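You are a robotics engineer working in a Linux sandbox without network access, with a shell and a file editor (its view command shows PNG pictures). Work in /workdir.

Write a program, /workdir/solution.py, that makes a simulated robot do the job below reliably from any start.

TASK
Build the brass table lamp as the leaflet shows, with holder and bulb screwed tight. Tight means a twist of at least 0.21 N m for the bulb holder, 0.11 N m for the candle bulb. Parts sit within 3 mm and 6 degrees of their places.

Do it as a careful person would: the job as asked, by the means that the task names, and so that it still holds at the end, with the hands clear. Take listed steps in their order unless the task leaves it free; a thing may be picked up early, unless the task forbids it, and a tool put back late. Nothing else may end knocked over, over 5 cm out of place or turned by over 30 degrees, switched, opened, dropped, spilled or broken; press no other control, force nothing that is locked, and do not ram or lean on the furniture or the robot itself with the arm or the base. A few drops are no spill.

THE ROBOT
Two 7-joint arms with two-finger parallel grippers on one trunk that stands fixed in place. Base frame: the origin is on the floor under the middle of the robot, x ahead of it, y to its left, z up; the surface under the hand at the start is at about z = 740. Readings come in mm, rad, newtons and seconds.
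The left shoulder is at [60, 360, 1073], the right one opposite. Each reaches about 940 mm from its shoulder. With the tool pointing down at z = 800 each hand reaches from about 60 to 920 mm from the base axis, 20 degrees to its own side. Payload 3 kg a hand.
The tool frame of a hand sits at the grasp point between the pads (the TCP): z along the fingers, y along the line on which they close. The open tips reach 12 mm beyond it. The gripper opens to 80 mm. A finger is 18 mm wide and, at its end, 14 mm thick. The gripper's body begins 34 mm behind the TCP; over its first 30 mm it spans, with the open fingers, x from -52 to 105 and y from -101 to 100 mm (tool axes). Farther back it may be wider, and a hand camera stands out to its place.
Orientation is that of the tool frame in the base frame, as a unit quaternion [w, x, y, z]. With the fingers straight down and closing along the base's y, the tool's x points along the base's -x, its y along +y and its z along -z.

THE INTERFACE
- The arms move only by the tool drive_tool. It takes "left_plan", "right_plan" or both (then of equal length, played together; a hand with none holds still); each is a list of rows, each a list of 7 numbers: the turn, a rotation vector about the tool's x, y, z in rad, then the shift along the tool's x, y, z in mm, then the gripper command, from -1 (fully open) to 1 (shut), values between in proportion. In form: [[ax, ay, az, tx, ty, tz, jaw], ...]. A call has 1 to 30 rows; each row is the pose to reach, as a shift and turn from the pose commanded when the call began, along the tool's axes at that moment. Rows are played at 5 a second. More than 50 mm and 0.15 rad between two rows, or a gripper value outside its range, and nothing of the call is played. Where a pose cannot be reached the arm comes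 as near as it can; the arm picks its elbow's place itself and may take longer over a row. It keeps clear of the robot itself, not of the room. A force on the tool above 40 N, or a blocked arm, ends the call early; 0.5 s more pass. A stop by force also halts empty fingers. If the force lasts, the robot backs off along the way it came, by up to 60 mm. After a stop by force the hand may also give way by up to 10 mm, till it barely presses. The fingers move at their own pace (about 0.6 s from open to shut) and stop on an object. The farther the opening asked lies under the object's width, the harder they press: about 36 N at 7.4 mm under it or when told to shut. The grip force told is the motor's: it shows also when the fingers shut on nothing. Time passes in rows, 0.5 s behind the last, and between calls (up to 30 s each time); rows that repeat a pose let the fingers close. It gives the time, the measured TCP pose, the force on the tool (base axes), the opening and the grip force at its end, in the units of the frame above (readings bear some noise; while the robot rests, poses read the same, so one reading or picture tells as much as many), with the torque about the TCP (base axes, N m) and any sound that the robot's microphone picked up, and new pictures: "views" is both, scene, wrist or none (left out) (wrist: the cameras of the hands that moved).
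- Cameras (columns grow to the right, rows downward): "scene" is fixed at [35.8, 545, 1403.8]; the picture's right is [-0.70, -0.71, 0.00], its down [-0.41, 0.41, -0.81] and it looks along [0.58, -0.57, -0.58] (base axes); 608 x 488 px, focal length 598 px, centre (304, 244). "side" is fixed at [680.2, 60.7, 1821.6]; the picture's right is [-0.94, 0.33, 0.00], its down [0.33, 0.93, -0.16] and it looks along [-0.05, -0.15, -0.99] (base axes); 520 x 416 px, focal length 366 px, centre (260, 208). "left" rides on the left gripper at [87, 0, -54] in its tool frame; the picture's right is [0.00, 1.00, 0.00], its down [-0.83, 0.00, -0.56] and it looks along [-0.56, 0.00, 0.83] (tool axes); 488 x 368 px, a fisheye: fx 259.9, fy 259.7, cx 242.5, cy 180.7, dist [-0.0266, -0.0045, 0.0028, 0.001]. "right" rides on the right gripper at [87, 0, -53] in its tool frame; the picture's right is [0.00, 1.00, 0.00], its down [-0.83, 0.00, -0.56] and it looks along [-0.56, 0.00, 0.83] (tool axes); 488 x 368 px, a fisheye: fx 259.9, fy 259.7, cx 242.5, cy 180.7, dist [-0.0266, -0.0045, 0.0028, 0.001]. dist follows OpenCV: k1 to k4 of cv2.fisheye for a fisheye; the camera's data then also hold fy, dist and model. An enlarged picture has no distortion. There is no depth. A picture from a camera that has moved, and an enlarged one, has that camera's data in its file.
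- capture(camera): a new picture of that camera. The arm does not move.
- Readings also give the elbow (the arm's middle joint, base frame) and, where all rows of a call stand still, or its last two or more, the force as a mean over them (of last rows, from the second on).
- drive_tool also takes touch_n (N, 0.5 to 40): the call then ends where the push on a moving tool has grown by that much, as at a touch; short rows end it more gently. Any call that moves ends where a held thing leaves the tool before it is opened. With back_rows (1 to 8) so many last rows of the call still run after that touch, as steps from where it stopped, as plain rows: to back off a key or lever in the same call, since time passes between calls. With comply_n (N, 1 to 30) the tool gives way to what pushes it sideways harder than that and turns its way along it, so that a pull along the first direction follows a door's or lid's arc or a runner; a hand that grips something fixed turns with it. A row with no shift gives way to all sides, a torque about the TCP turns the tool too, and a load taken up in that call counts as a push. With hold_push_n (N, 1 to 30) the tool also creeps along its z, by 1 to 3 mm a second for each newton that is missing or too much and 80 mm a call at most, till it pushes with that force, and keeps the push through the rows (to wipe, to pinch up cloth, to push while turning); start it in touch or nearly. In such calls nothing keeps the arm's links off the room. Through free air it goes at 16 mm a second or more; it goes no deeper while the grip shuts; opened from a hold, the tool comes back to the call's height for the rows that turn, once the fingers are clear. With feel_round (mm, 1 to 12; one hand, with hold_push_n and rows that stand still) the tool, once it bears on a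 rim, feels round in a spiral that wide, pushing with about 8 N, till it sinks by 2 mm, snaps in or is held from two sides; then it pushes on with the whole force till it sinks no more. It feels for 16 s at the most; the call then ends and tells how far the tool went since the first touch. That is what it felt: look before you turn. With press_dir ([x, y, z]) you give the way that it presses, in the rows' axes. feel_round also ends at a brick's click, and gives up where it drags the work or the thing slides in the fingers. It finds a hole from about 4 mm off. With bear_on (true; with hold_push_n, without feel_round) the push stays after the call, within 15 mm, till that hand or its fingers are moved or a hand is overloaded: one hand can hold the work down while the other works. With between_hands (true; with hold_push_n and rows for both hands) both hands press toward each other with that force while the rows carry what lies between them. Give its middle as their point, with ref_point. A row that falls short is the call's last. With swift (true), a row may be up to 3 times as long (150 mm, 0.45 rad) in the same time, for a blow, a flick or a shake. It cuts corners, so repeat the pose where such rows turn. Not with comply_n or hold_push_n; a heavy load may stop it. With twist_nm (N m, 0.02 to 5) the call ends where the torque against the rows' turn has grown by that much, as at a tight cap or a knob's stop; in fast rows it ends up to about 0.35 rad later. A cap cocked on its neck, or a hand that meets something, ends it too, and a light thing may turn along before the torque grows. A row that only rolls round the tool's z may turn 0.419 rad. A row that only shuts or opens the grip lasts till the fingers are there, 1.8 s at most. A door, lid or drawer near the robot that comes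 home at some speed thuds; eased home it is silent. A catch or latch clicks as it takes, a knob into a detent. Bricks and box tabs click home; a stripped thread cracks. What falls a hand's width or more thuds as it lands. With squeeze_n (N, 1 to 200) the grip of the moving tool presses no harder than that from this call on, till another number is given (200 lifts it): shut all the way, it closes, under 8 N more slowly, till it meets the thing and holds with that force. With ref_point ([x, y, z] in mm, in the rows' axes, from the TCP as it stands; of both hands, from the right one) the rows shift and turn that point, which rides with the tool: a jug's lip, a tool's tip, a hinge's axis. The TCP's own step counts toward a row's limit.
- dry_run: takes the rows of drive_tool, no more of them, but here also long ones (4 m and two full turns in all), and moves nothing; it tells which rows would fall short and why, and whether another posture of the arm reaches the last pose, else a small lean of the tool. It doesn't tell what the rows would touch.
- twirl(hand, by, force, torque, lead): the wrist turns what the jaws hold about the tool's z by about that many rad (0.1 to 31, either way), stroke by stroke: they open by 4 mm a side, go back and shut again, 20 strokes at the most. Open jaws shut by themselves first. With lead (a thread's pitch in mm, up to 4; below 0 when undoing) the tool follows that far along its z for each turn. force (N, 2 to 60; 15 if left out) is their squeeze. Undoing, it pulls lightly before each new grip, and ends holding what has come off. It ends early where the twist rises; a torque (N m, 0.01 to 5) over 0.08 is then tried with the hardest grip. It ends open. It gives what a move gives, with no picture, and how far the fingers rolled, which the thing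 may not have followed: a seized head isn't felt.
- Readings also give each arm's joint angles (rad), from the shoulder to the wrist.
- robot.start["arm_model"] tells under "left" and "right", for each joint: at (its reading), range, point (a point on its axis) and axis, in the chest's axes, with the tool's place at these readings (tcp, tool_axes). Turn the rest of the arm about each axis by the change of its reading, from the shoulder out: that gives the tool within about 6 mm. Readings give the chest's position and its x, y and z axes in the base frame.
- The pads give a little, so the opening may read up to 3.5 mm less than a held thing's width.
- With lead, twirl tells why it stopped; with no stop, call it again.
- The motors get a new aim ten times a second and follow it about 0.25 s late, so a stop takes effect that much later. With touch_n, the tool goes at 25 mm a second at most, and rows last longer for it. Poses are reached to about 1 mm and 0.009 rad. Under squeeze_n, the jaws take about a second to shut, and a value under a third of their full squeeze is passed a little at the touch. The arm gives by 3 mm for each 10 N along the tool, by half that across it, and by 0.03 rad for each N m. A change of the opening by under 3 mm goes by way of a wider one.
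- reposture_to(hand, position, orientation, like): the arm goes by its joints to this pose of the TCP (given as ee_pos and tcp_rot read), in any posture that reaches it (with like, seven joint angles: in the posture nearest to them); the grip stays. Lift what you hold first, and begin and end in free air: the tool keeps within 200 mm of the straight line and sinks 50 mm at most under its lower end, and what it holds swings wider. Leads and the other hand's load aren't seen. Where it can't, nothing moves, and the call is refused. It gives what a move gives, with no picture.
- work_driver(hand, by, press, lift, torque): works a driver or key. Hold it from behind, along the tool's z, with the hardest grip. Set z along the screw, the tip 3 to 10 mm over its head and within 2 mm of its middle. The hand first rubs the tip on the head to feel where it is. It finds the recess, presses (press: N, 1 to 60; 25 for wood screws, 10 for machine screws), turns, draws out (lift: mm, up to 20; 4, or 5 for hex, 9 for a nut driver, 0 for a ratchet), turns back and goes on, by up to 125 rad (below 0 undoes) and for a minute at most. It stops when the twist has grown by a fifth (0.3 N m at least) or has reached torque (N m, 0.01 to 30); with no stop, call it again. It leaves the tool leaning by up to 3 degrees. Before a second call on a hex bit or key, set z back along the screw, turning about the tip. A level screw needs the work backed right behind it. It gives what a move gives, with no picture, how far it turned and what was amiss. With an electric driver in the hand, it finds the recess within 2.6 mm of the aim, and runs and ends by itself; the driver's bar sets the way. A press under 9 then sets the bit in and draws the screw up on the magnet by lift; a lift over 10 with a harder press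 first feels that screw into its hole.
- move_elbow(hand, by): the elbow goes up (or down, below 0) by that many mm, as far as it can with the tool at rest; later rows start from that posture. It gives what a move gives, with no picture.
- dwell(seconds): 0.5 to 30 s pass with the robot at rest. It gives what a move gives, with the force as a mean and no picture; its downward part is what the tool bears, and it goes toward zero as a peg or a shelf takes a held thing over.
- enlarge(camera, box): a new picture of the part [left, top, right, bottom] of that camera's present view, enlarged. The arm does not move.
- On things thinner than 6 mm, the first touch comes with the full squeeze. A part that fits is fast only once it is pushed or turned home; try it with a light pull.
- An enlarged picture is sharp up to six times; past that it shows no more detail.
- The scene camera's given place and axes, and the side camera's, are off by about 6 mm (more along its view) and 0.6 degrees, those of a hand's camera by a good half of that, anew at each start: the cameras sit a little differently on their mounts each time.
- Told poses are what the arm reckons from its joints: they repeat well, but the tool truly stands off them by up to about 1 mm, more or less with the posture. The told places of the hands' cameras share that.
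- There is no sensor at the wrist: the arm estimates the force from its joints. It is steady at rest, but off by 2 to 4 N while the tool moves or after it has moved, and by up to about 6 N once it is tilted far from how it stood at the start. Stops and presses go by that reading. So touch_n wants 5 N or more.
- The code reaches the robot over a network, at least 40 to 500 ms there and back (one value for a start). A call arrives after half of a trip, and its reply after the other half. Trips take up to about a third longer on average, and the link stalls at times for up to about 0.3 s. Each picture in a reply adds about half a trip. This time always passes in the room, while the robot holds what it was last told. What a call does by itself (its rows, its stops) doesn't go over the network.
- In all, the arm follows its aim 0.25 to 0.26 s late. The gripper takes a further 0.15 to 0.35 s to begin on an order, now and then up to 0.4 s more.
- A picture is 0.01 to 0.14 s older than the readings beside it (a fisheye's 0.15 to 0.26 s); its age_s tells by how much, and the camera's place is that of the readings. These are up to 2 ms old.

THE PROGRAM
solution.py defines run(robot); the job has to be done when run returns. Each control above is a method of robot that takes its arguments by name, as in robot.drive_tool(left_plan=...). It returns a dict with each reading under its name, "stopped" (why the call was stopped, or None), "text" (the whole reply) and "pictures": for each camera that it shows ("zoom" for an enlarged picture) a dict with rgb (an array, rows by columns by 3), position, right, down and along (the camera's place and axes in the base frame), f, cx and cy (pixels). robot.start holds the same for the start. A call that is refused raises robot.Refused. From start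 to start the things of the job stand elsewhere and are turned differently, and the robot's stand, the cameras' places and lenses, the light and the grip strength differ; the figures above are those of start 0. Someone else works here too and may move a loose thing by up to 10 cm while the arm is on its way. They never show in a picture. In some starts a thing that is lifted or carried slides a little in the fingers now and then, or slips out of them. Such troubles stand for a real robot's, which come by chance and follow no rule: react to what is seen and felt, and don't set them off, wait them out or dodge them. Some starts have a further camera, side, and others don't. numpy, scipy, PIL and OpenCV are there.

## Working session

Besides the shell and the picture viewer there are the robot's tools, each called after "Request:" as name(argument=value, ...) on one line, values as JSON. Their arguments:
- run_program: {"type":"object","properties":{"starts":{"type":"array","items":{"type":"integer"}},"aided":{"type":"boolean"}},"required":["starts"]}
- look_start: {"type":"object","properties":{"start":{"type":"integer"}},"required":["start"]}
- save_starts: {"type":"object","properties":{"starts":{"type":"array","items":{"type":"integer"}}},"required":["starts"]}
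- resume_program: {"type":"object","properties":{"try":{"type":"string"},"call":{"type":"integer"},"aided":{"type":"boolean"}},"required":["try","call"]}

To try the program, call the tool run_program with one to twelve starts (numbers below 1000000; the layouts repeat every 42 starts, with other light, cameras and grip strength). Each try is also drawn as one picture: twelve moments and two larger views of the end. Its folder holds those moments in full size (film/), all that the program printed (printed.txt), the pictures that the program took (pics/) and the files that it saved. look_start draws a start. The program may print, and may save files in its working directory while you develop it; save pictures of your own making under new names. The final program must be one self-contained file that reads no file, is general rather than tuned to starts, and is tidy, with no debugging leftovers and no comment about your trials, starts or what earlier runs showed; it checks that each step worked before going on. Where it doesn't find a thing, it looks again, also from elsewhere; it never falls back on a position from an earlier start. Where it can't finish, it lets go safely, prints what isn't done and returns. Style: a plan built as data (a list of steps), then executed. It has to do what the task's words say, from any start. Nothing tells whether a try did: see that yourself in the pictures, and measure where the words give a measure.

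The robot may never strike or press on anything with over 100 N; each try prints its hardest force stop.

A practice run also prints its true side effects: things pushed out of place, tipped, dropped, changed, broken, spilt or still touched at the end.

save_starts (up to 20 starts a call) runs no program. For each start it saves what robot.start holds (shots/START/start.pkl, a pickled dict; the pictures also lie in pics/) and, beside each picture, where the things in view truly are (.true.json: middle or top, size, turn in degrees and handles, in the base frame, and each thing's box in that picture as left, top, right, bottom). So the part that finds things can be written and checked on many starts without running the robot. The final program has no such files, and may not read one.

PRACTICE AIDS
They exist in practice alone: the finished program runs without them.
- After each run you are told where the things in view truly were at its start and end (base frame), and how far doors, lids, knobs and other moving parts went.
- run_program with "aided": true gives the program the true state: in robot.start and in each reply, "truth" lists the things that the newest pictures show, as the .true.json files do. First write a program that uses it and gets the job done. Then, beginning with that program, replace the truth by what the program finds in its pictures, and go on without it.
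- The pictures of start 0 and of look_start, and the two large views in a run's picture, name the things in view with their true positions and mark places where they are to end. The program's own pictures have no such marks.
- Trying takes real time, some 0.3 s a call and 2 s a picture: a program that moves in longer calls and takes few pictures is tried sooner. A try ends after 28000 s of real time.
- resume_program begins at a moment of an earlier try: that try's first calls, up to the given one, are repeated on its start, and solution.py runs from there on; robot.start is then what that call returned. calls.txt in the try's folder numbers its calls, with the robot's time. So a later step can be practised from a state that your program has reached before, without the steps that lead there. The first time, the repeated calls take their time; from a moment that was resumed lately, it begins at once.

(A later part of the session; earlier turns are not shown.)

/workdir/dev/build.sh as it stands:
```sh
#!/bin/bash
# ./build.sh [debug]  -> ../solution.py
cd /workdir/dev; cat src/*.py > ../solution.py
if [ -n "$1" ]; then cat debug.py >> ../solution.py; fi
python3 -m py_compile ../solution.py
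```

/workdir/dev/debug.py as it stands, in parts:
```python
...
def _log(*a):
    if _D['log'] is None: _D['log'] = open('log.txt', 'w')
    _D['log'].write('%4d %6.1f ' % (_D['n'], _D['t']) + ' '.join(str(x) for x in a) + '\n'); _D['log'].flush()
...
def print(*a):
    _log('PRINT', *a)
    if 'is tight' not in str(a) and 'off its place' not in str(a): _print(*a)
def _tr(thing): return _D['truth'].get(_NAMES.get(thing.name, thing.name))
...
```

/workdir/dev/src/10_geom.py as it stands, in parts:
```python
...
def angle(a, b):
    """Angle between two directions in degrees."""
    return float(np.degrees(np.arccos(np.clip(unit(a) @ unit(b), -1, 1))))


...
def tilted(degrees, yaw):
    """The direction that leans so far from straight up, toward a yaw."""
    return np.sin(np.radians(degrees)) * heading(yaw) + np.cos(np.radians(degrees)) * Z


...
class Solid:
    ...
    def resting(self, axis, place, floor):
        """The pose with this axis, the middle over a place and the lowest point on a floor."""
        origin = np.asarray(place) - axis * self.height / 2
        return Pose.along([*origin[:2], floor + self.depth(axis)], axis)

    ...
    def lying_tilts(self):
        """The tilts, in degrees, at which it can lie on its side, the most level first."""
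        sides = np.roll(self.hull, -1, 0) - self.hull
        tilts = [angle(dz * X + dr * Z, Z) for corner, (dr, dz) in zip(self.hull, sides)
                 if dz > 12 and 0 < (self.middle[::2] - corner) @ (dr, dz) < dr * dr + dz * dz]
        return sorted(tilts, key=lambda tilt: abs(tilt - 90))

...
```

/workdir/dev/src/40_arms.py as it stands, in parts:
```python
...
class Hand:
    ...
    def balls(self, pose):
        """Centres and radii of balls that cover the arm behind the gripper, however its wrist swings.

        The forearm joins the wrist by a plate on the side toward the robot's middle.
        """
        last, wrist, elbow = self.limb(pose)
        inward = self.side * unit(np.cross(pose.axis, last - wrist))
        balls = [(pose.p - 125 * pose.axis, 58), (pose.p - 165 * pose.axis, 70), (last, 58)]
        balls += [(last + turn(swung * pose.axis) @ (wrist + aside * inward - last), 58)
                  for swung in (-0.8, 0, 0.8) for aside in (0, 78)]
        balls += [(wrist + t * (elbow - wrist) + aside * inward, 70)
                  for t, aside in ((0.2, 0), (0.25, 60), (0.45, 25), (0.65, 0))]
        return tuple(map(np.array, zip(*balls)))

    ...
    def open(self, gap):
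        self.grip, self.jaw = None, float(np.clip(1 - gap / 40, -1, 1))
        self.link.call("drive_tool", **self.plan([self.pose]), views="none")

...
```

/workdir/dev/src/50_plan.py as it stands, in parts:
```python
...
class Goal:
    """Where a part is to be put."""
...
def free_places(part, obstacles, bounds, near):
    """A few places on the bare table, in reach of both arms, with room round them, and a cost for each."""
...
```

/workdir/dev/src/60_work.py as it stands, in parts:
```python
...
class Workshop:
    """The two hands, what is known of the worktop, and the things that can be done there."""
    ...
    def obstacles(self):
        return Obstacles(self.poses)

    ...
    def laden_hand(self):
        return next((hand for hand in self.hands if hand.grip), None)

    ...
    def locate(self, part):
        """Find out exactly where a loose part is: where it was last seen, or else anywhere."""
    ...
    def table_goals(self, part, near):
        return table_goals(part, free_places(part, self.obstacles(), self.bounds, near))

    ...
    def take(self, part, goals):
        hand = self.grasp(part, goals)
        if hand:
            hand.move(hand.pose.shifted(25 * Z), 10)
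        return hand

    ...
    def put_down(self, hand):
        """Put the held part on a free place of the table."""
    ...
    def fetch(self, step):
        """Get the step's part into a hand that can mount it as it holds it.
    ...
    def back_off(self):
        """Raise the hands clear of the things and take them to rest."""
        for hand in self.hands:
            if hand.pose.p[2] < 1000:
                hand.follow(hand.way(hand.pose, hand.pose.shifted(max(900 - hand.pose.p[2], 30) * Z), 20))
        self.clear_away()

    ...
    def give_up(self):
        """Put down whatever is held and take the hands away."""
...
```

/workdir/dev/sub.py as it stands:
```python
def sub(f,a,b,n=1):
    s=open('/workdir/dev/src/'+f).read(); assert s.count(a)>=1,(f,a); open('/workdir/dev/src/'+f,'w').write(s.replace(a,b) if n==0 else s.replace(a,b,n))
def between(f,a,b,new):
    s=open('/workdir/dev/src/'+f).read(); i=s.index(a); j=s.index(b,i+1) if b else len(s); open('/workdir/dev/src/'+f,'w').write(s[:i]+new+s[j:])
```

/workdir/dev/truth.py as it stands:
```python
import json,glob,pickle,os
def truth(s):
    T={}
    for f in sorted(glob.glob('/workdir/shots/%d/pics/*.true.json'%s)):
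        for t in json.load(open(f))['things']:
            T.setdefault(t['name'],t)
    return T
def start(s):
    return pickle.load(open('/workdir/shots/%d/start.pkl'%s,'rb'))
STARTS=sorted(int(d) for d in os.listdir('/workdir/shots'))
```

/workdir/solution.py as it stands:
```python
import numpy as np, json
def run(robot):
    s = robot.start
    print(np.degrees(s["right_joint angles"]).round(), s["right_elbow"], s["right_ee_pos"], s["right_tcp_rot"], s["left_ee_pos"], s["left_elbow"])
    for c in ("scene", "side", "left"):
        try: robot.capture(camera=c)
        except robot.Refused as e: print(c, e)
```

View /workdir/dev/m.png

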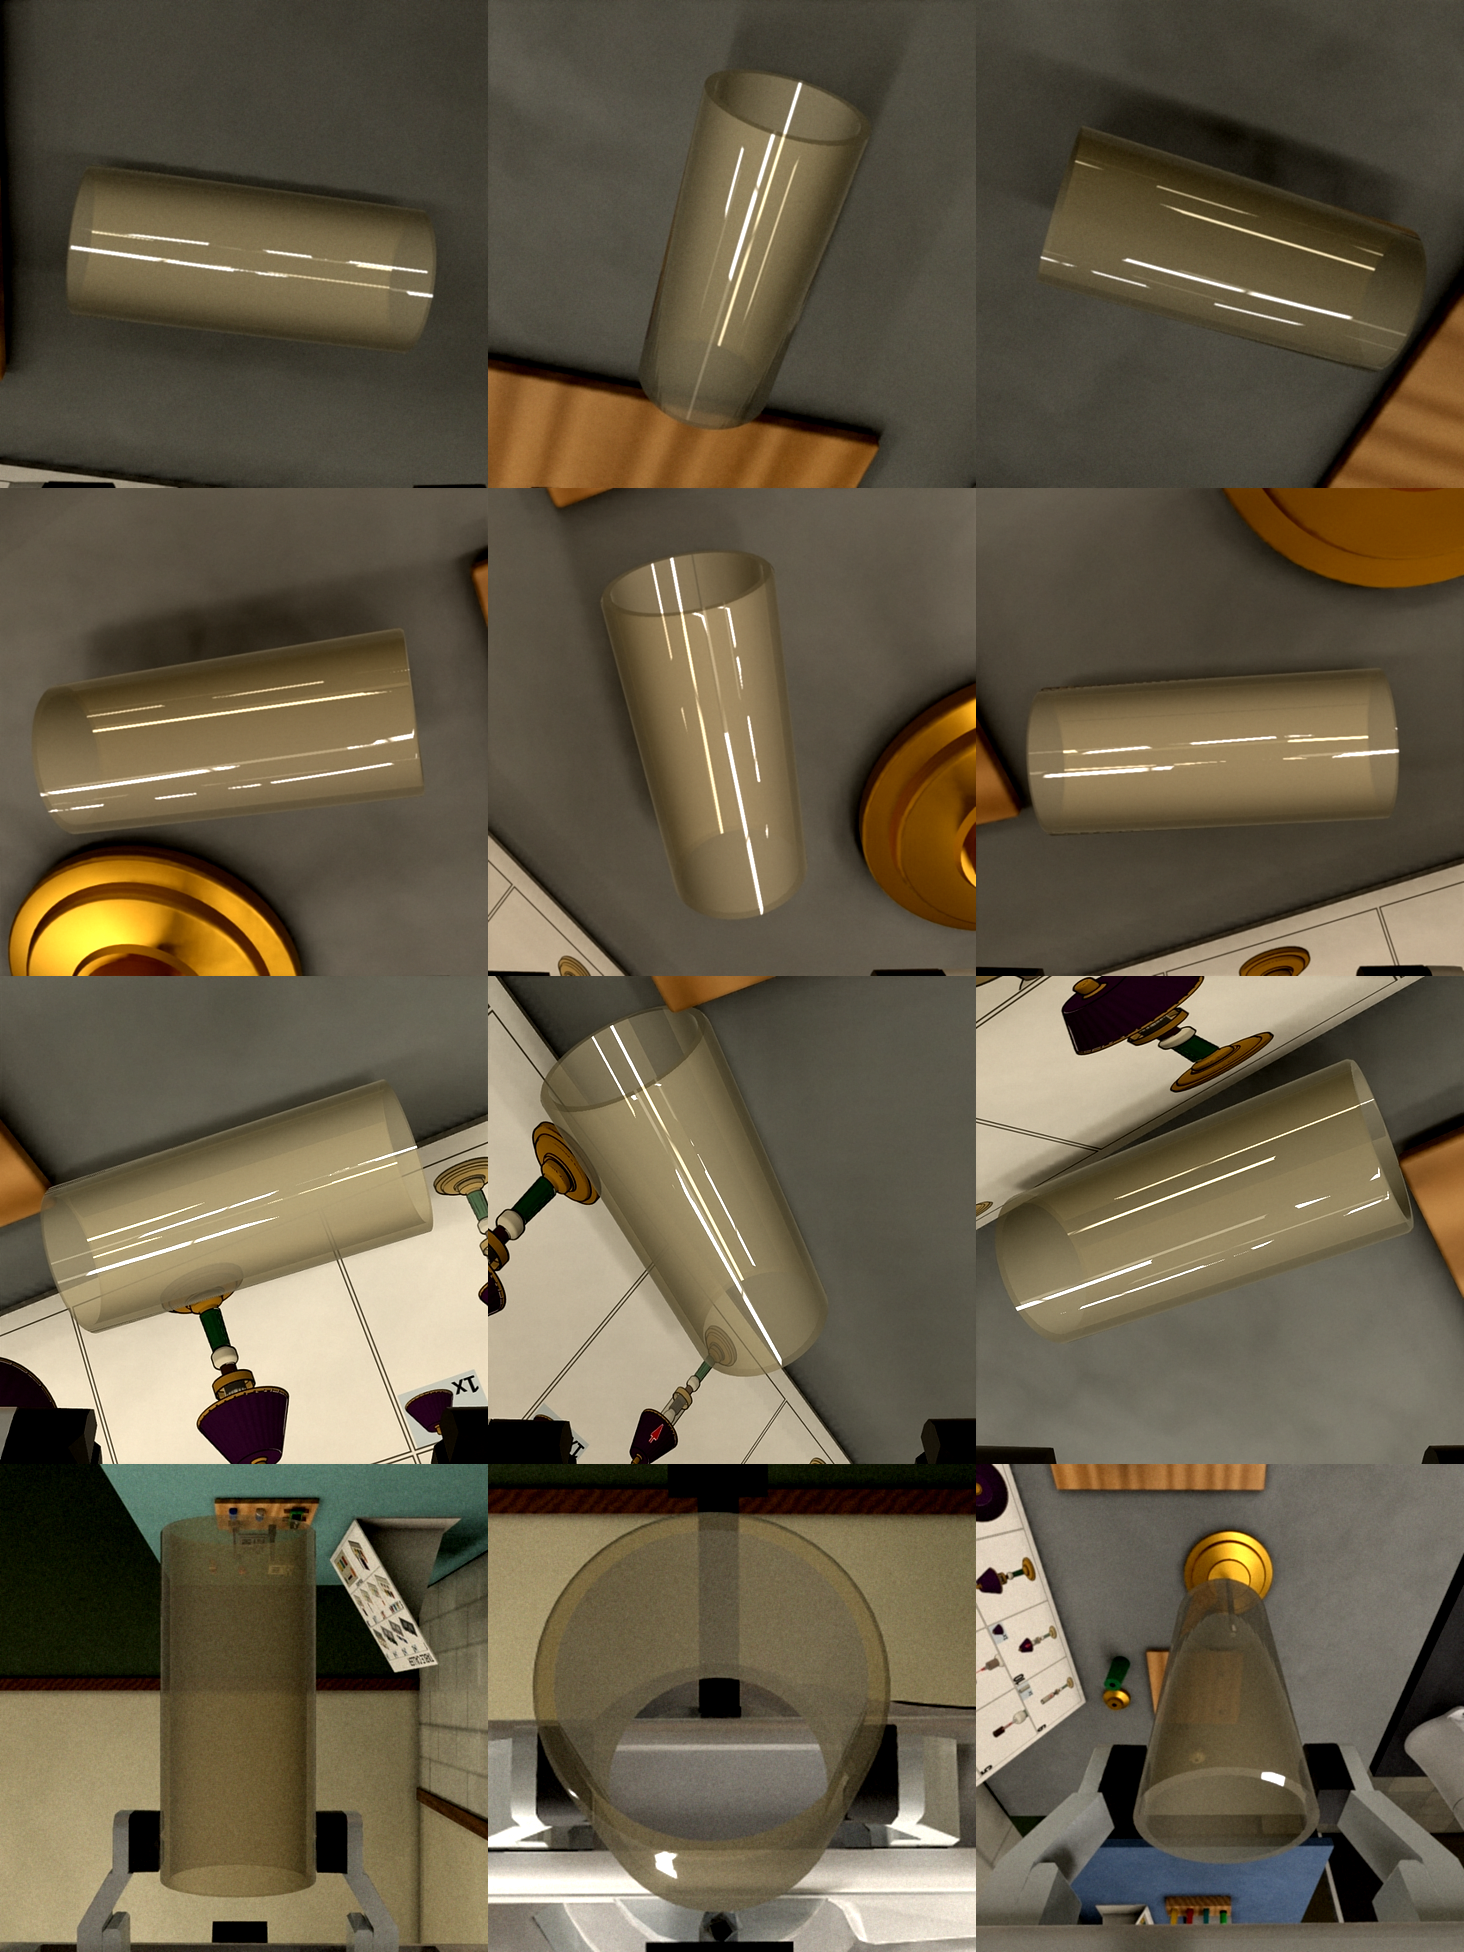

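```bash
cd /workdir/dev; python3 - <<'E'
from sub import *
sub('40_arms.py','''(wrist + aside * inward - last), 58)
                  for swung in (-0.8, 0, 0.8) for aside in (0, 78)]''','''(wrist + aside * inward - last), radius)
                  for swung in (-0.8, 0, 0.8) for aside, radius in ((0, 58), (78, 66))]''')
from truth import start
SC={1:"[(BULB,'lie'),(HOLDER,'flip')],[HOLDER,BULB],[]",
    3:"[(SHADE,'lie'),(COLLAR,'flip'),(COLUMN,'flip')],[COLLAR,COLUMN],[SHADE]",
    8:"[(CUP,'flip'),(BEAD,'flip'),(SLEEVE,'flip')],[COLLAR,COLUMN,BEAD,SLEEVE,CUP],[]",
    10:"[(BULB,'lie'),(HOLDER,'lie'),(SHADE,'lie')],[HOLDER,BULB],[SHADE]",
    17:"[(COLLAR,'flip'),(CUP,'flip'),(CHIMNEY,'lie')],[COLLAR],[CUP,CHIMNEY]"}
open('sab.py','w').write('''

# ================= recovery practice: parts are first laid down or flipped
_SC = {%s}
def _upset(w, part, how):
    sh = part.shape
    def goal(tilts, drop, near):
        places = free_places(part, w.obstacles(), w.bounds, near)
        return Goal([(c + 2 * i, sh.resting(tilted(t, yaw), p, TABLE)) for c, p in places[:3] for i, t in enumerate(tilts) for yaw in range(0, 360, 45)], TABLE + 25 + drop, 85, drop)
    def goals(p, near):
        if p is not part: return Workshop.table_goals(w, p, near)
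        lie = goal([sh.lying_tilts[0], sh.lying_tilts[0] - 15], 15, near) if sh.lying_tilts else None
        if how == 'lie': return [lie]
        return [goal([180, 165], 0, near)] + ([goal([145, 125, 110], 30, near)] if part in (COLLAR, CUP) else [lie])
    w.table_goals = goals
    try:
        for _ in range(4):
            try:
                w.back_off()
                if not w.laden_hand():
                    w.locate(part); t = angle(w.poses[part].axis, Z)
                    if t > (115 if how == 'flip' else 50): break
                    if not w.take(part, goals(part, w.poses[part].p)): break
                w.put_down(w.laden_hand())
            except Trouble as e: _log('upset trouble', e)
    finally: del w.table_goals
    print('UPSET', part.name, how, 'true tilt', _tr(part)['tilt'])
def _run(robot):
    w = Workshop(robot); upsets, mount, fetch = _SC[round(robot.start['left_ee_pos'][0], 1)]
    w.do(PLAN[0])
    for part, how in upsets: _upset(w, part, how)
    for step in PLAN:
        if step.part in mount: print(step.part.name, w.do(step))
        if step.part in fetch:
            def act(w, step): w.put_down(w.fetch(step)[0])
            print(step.part.name, w.do(replace(step, action=act)))
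    w.give_up()
''' % ', '.join('%.1f: (%s)'%(start(s)['left_ee_pos'][0],v) for s,v in SC.items()))
E
./build.sh debug; cat sab.py >> ../solution.py; python3 -m py_compile ../solution.py; grep -n "^_SC" ../solution.py | cut -c1-200
```

```text
1923:_SC = {584.3: ([(BULB,'lie'),(HOLDER,'flip')],[HOLDER,BULB],[]), 498.8: ([(SHADE,'lie'),(COLLAR,'flip'),(COLUMN,'flip')],[COLLAR,COLUMN],[SHADE]), 556.2: ([(CUP,'flip'),(BEAD,'flip'),(SLEEVE,'fli
```

Request:
run_program(starts=[1,3,8,10,17], aided=true)

```text
start 1: the program ran to its end; ended at 1327 s after 482 calls; force stops 0; side effects: none; picture: runs/023_start1/film.png
truly, at the start (base frame, mm): lamp foot middle [506.0, 3.0, 821.0], turned 32.0 degrees; lamp collar middle [707.0, 240.0, 751.0], turned 49.0 degrees; fluted column middle [686.0, 162.0, 768.0], turned 37.0 degrees; china bead middle [564.0, 393.0, 753.0], turned -43.0 degrees; wooden sleeve middle [592.0, 318.0, 750.0], turned 64.0 degrees; brass cup middle [396.0, -183.0, 747.0], turned -102.0 degrees; glass chimney middle [681.0, -50.0, 796.0], turned 7.0 degrees; pleated shade middle [607.0, -282.0, 797.0], turned -9.0 degrees; bulb holder middle [619.0, -165.0, 770.0], turned -148.0 degrees; candle bulb middle [475.0, -363.0, 775.0], turned -3.0 degrees; peg board middle [550.0, 200.0, 751.0], turned -90.0 degrees; parts board middle [590.0, -215.0, 754.0], turned -90.0 degrees; leaflet middle [861.0, 38.0, 873.0], turned -90.0 degrees
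truly, at the end (base frame, mm): lamp foot middle [507.0, 5.0, 821.0], turned 25.0 degrees; lamp collar middle [707.0, 240.0, 751.0], turned 49.0 degrees; fluted column middle [686.0, 162.0, 768.0], turned 37.0 degrees; china bead middle [564.0, 393.0, 753.0], turned -43.0 degrees; wooden sleeve middle [592.0, 318.0, 750.0], turned 64.0 degrees; brass cup middle [396.0, -183.0, 747.0], turned -102.0 degrees; glass chimney middle [681.0, -50.0, 796.0], turned 7.0 degrees; pleated shade middle [607.0, -282.0, 797.0], turned -9.0 degrees; bulb holder middle [507.0, 5.0, 912.0], turned -45.0 degrees; candle bulb middle [507.0, 5.0, 951.0], turned 40.0 degrees
UPSET bulb lie true tilt 93
UPSET bulb holder flip true tilt 180
Screw the bulb holder tight: the right arm did not get through.
bulb holder True
bulb True

start 3: the program ran to its end; ended at 946 s after 398 calls; force stops 0; side effects: none; picture: runs/023_start3/film.png
truly, at the start (base frame, mm): lamp foot middle [714.0, -75.0, 821.0], turned 96.0 degrees; lamp collar middle [578.0, 233.0, 751.0], turned 170.0 degrees; fluted column middle [451.0, 109.0, 768.0], turned 146.0 degrees; china bead middle [809.0, 53.0, 753.0], turned -49.0 degrees; wooden sleeve middle [436.0, -57.0, 750.0], turned 166.0 degrees; brass cup middle [794.0, -210.0, 757.0], turned -86.0 degrees; glass chimney middle [639.0, -191.0, 806.0], turned 18.0 degrees; pleated shade middle [764.0, -330.0, 797.0], turned 89.0 degrees; bulb holder middle [504.0, -158.0, 760.0], turned 93.0 degrees; candle bulb middle [509.0, -315.0, 775.0], turned -70.0 degrees; parts board middle [703.0, -286.0, 754.0], turned -89.0 degrees; peg board middle [650.0, 100.0, 751.0], turned -90.0 degrees
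truly, at the end (base frame, mm): lamp foot middle [714.0, -75.0, 821.0], turned 96.0 degrees; lamp collar middle [714.0, -75.0, 775.0], turned 150.0 degrees; fluted column middle [715.0, -75.0, 814.0], turned 53.0 degrees; china bead middle [809.0, 53.0, 753.0], turned -49.0 degrees; wooden sleeve middle [436.0, -57.0, 750.0], turned 166.0 degrees; brass cup middle [794.0, -210.0, 757.0], turned -86.0 degrees; glass chimney middle [639.0, -191.0, 806.0], turned 18.0 degrees; pleated shade middle [410.0, 110.0, 787.0], turned 165.0 degrees; bulb holder middle [504.0, -158.0, 760.0], turned 93.0 degrees; candle bulb middle [509.0, -315.0, 775.0], turned -70.0 degrees
UPSET shade lie true tilt 115
UPSET collar flip true tilt 0
UPSET column flip true tilt 180
collar True
column True
shade True

start 8: the program ran to its end; ended at 5557 s after 2803 calls; force stops 0; side effects: none; picture: runs/023_start8/film.png
truly, at the start (base frame, mm): lamp foot middle [498.0, 152.0, 821.0], turned 21.0 degrees; lamp collar middle [636.0, 522.0, 751.0], turned -20.0 degrees; fluted column middle [371.0, 287.0, 768.0], turned 76.0 degrees; china bead middle [445.0, 269.0, 753.0], turned -8.0 degrees; wooden sleeve middle [768.0, 162.0, 750.0], turned -4.0 degrees; brass cup middle [699.0, 145.0, 747.0], turned 87.0 degrees; glass chimney middle [535.0, -252.0, 796.0], turned 65.0 degrees; pleated shade middle [728.0, -181.0, 794.0], turned 174.0 degrees; bulb holder middle [673.0, 73.0, 760.0], turned -98.0 degrees; candle bulb middle [466.0, -178.0, 775.0], turned 108.0 degrees; parts board middle [640.0, -65.0, 754.0], turned -90.0 degrees; peg board middle [600.0, 350.0, 751.0], turned -90.0 degrees
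truly, at the end (base frame, mm): lamp foot middle [497.0, 152.0, 821.0], turned 21.0 degrees; lamp collar middle [498.0, 152.0, 775.0], turned -70.0 degrees; fluted column middle [498.0, 152.0, 814.0], turned 16.0 degrees; china bead middle [397.0, -26.0, 753.0], turned 19.0 degrees; wooden sleeve middle [498.0, 152.0, 852.0], turned 133.0 degrees; brass cup middle [498.0, 152.0, 869.0], turned 89.0 degrees; glass chimney middle [535.0, -252.0, 796.0], turned 65.0 degrees; pleated shade middle [728.0, -181.0, 794.0], turned 174.0 degrees; bulb holder middle [673.0, 73.0, 760.0], turned -98.0 degrees; candle bulb middle [466.0, -178.0, 775.0], turned 108.0 degrees; peg board middle [600.0, 350.0, 751.0], turned -90.0 degrees
UPSET cup flip true tilt 0
UPSET bead flip true tilt 180
UPSET sleeve flip true tilt 180
collar True
column True
Slide the bead on: no grip on the bead suits.
Slide the bead on: no grip on the bead suits.
Slide the bead on: no grip on the bead suits.
Slide the bead on: no grip on the bead suits.
Slide the bead on: no grip on the bead suits.
Slide the bead on: no grip on the bead suits.
Slide the bead on: no grip on the bead suits.
Slide the bead on: no grip on the bead suits.
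bead False
Slide the sleeve on: the sleeve is not in its place.
Slide the sleeve on: the sleeve is not to be seen.
Slide the sleeve on: the sleeve is not to be seen.
Slide the sleeve on: the sleeve is not to be seen.
Slide the sleeve on: the sleeve is not to be seen.
Slide the sleeve on: the sleeve is not to be seen.
Slide the sleeve on: the sleeve is not to be seen.
Slide the sleeve on: the sleeve is not to be seen.
sleeve False
Slide the cup on, open side up: the cup is not in its place.
Slide the cup on, open side up: the cup is not to be seen.
Slide the cup on, open side up: the cup is not to be seen.
Slide the cup on, open side up: the cup is not to be seen.
Slide the cup on, open side up: the cup is not to be seen.
Slide the cup on, open side up: the cup is not to be seen.
Slide the cup on, open side up: the cup is not to be seen.
Slide the cup on, open side up: the cup is not to be seen.
cup False

start 10: the program ran to its end; ended at 1448 s after 581 calls; force stops 0; side effects: none; picture: runs/023_start10/film.png
truly, at the start (base frame, mm): lamp foot middle [661.0, -77.0, 821.0], turned 1.0 degrees; lamp collar middle [445.0, 17.0, 751.0], turned -10.0 degrees; fluted column middle [676.0, 102.0, 778.0], turned -27.0 degrees; china bead middle [769.0, 38.0, 753.0], turned 53.0 degrees; wooden sleeve middle [762.0, -99.0, 750.0], turned -144.0 degrees; brass cup middle [458.0, -328.0, 747.0], turned 114.0 degrees; glass chimney middle [402.0, -83.0, 796.0], turned -125.0 degrees; pleated shade middle [692.0, -390.0, 797.0], turned 79.0 degrees; bulb holder middle [382.0, -321.0, 760.0], turned 118.0 degrees; candle bulb middle [497.0, -73.0, 775.0], turned 78.0 degrees; peg board middle [622.0, 96.0, 751.0], turned -92.0 degrees; parts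 board middle [663.0, -303.0, 754.0], turned -92.0 degrees
truly, at the end (base frame, mm): lamp foot middle [654.0, -85.0, 821.0], turned -14.0 degrees; lamp collar middle [445.0, 17.0, 751.0], turned -10.0 degrees; fluted column middle [676.0, 102.0, 778.0], turned -27.0 degrees; china bead middle [769.0, 38.0, 753.0], turned 53.0 degrees; wooden sleeve middle [762.0, -99.0, 750.0], turned -144.0 degrees; brass cup middle [458.0, -328.0, 747.0], turned 114.0 degrees; glass chimney middle [402.0, -83.0, 796.0], turned -125.0 degrees; pleated shade middle [360.0, 209.0, 787.0], turned 50.0 degrees; bulb holder middle [654.0, -85.0, 912.0], turned 80.0 degrees; candle bulb middle [654.0, -85.0, 951.0], turned 73.0 degrees
UPSET bulb lie true tilt 93
UPSET bulb holder lie true tilt 90
UPSET shade lie true tilt 115
bulb holder True
bulb True
Set the shade on the chimney: the shade has slipped from the fingers.
shade True

start 17: the program ran to its end; ended at 607 s after 278 calls; force stops 0; side effects: none; picture: runs/023_start17/film.png
truly, at the start (base frame, mm): lamp foot middle [446.0, -105.0, 821.0], turned 147.0 degrees; lamp collar middle [559.0, 267.0, 751.0], turned -23.0 degrees; fluted column middle [418.0, 83.0, 768.0], turned 145.0 degrees; china bead middle [616.0, -52.0, 753.0], turned 144.0 degrees; wooden sleeve middle [610.0, 15.0, 760.0], turned 26.0 degrees; brass cup middle [715.0, -141.0, 747.0], turned -76.0 degrees; glass chimney middle [473.0, -335.0, 806.0], turned -68.0 degrees; pleated shade middle [688.0, -431.0, 793.0], turned 117.0 degrees; bulb holder middle [610.0, -145.0, 760.0], turned 164.0 degrees; candle bulb middle [478.0, -445.0, 775.0], turned -179.0 degrees; peg board middle [551.0, 97.0, 751.0], turned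 -95.0 degrees; parts board middle [590.0, -315.0, 754.0], turned -90.0 degrees; leaflet middle [864.0, -41.0, 873.0], turned -90.0 degrees
truly, at the end (base frame, mm): lamp foot middle [446.0, -105.0, 821.0], turned 147.0 degrees; lamp collar middle [446.0, -104.0, 775.0], turned -63.0 degrees; fluted column middle [418.0, 83.0, 768.0], turned 145.0 degrees; china bead middle [616.0, -52.0, 753.0], turned 144.0 degrees; wooden sleeve middle [610.0, 15.0, 760.0], turned 26.0 degrees; brass cup middle [340.0, 11.0, 747.0], turned -17.0 degrees; glass chimney middle [353.0, 209.0, 796.0], turned 42.0 degrees; pleated shade middle [688.0, -431.0, 793.0], turned 117.0 degrees; bulb holder middle [610.0, -145.0, 760.0], turned 164.0 degrees; candle bulb middle [478.0, -445.0, 775.0], turned -179.0 degrees; parts board middle [590.0, -315.0, 754.0], turned -90.0 degrees
UPSET collar flip true tilt 0
UPSET cup flip true tilt 0
UPSET chimney lie true tilt 89
collar True
cup True
chimney True
```

```bash
cd /workdir; wc -l dev/src/*.py; cat dev/build.sh
```

```text
   58 dev/src/00_head.py
  251 dev/src/10_geom.py
   51 dev/src/15_things.py
  208 dev/src/20_view.py
  184 dev/src/30_find.py
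  282 dev/src/40_arms.py
  223 dev/src/50_plan.py
  538 dev/src/60_work.py
   25 dev/src/70_run.py
 1820 total
#!/bin/bash
# ./build.sh [debug]  -> ../solution.py
cd /workdir/dev; cat src/*.py > ../solution.py
if [ -n "$1" ]; then cat debug.py >> ../solution.py; fi
python3 -m py_compile ../solution.py
```

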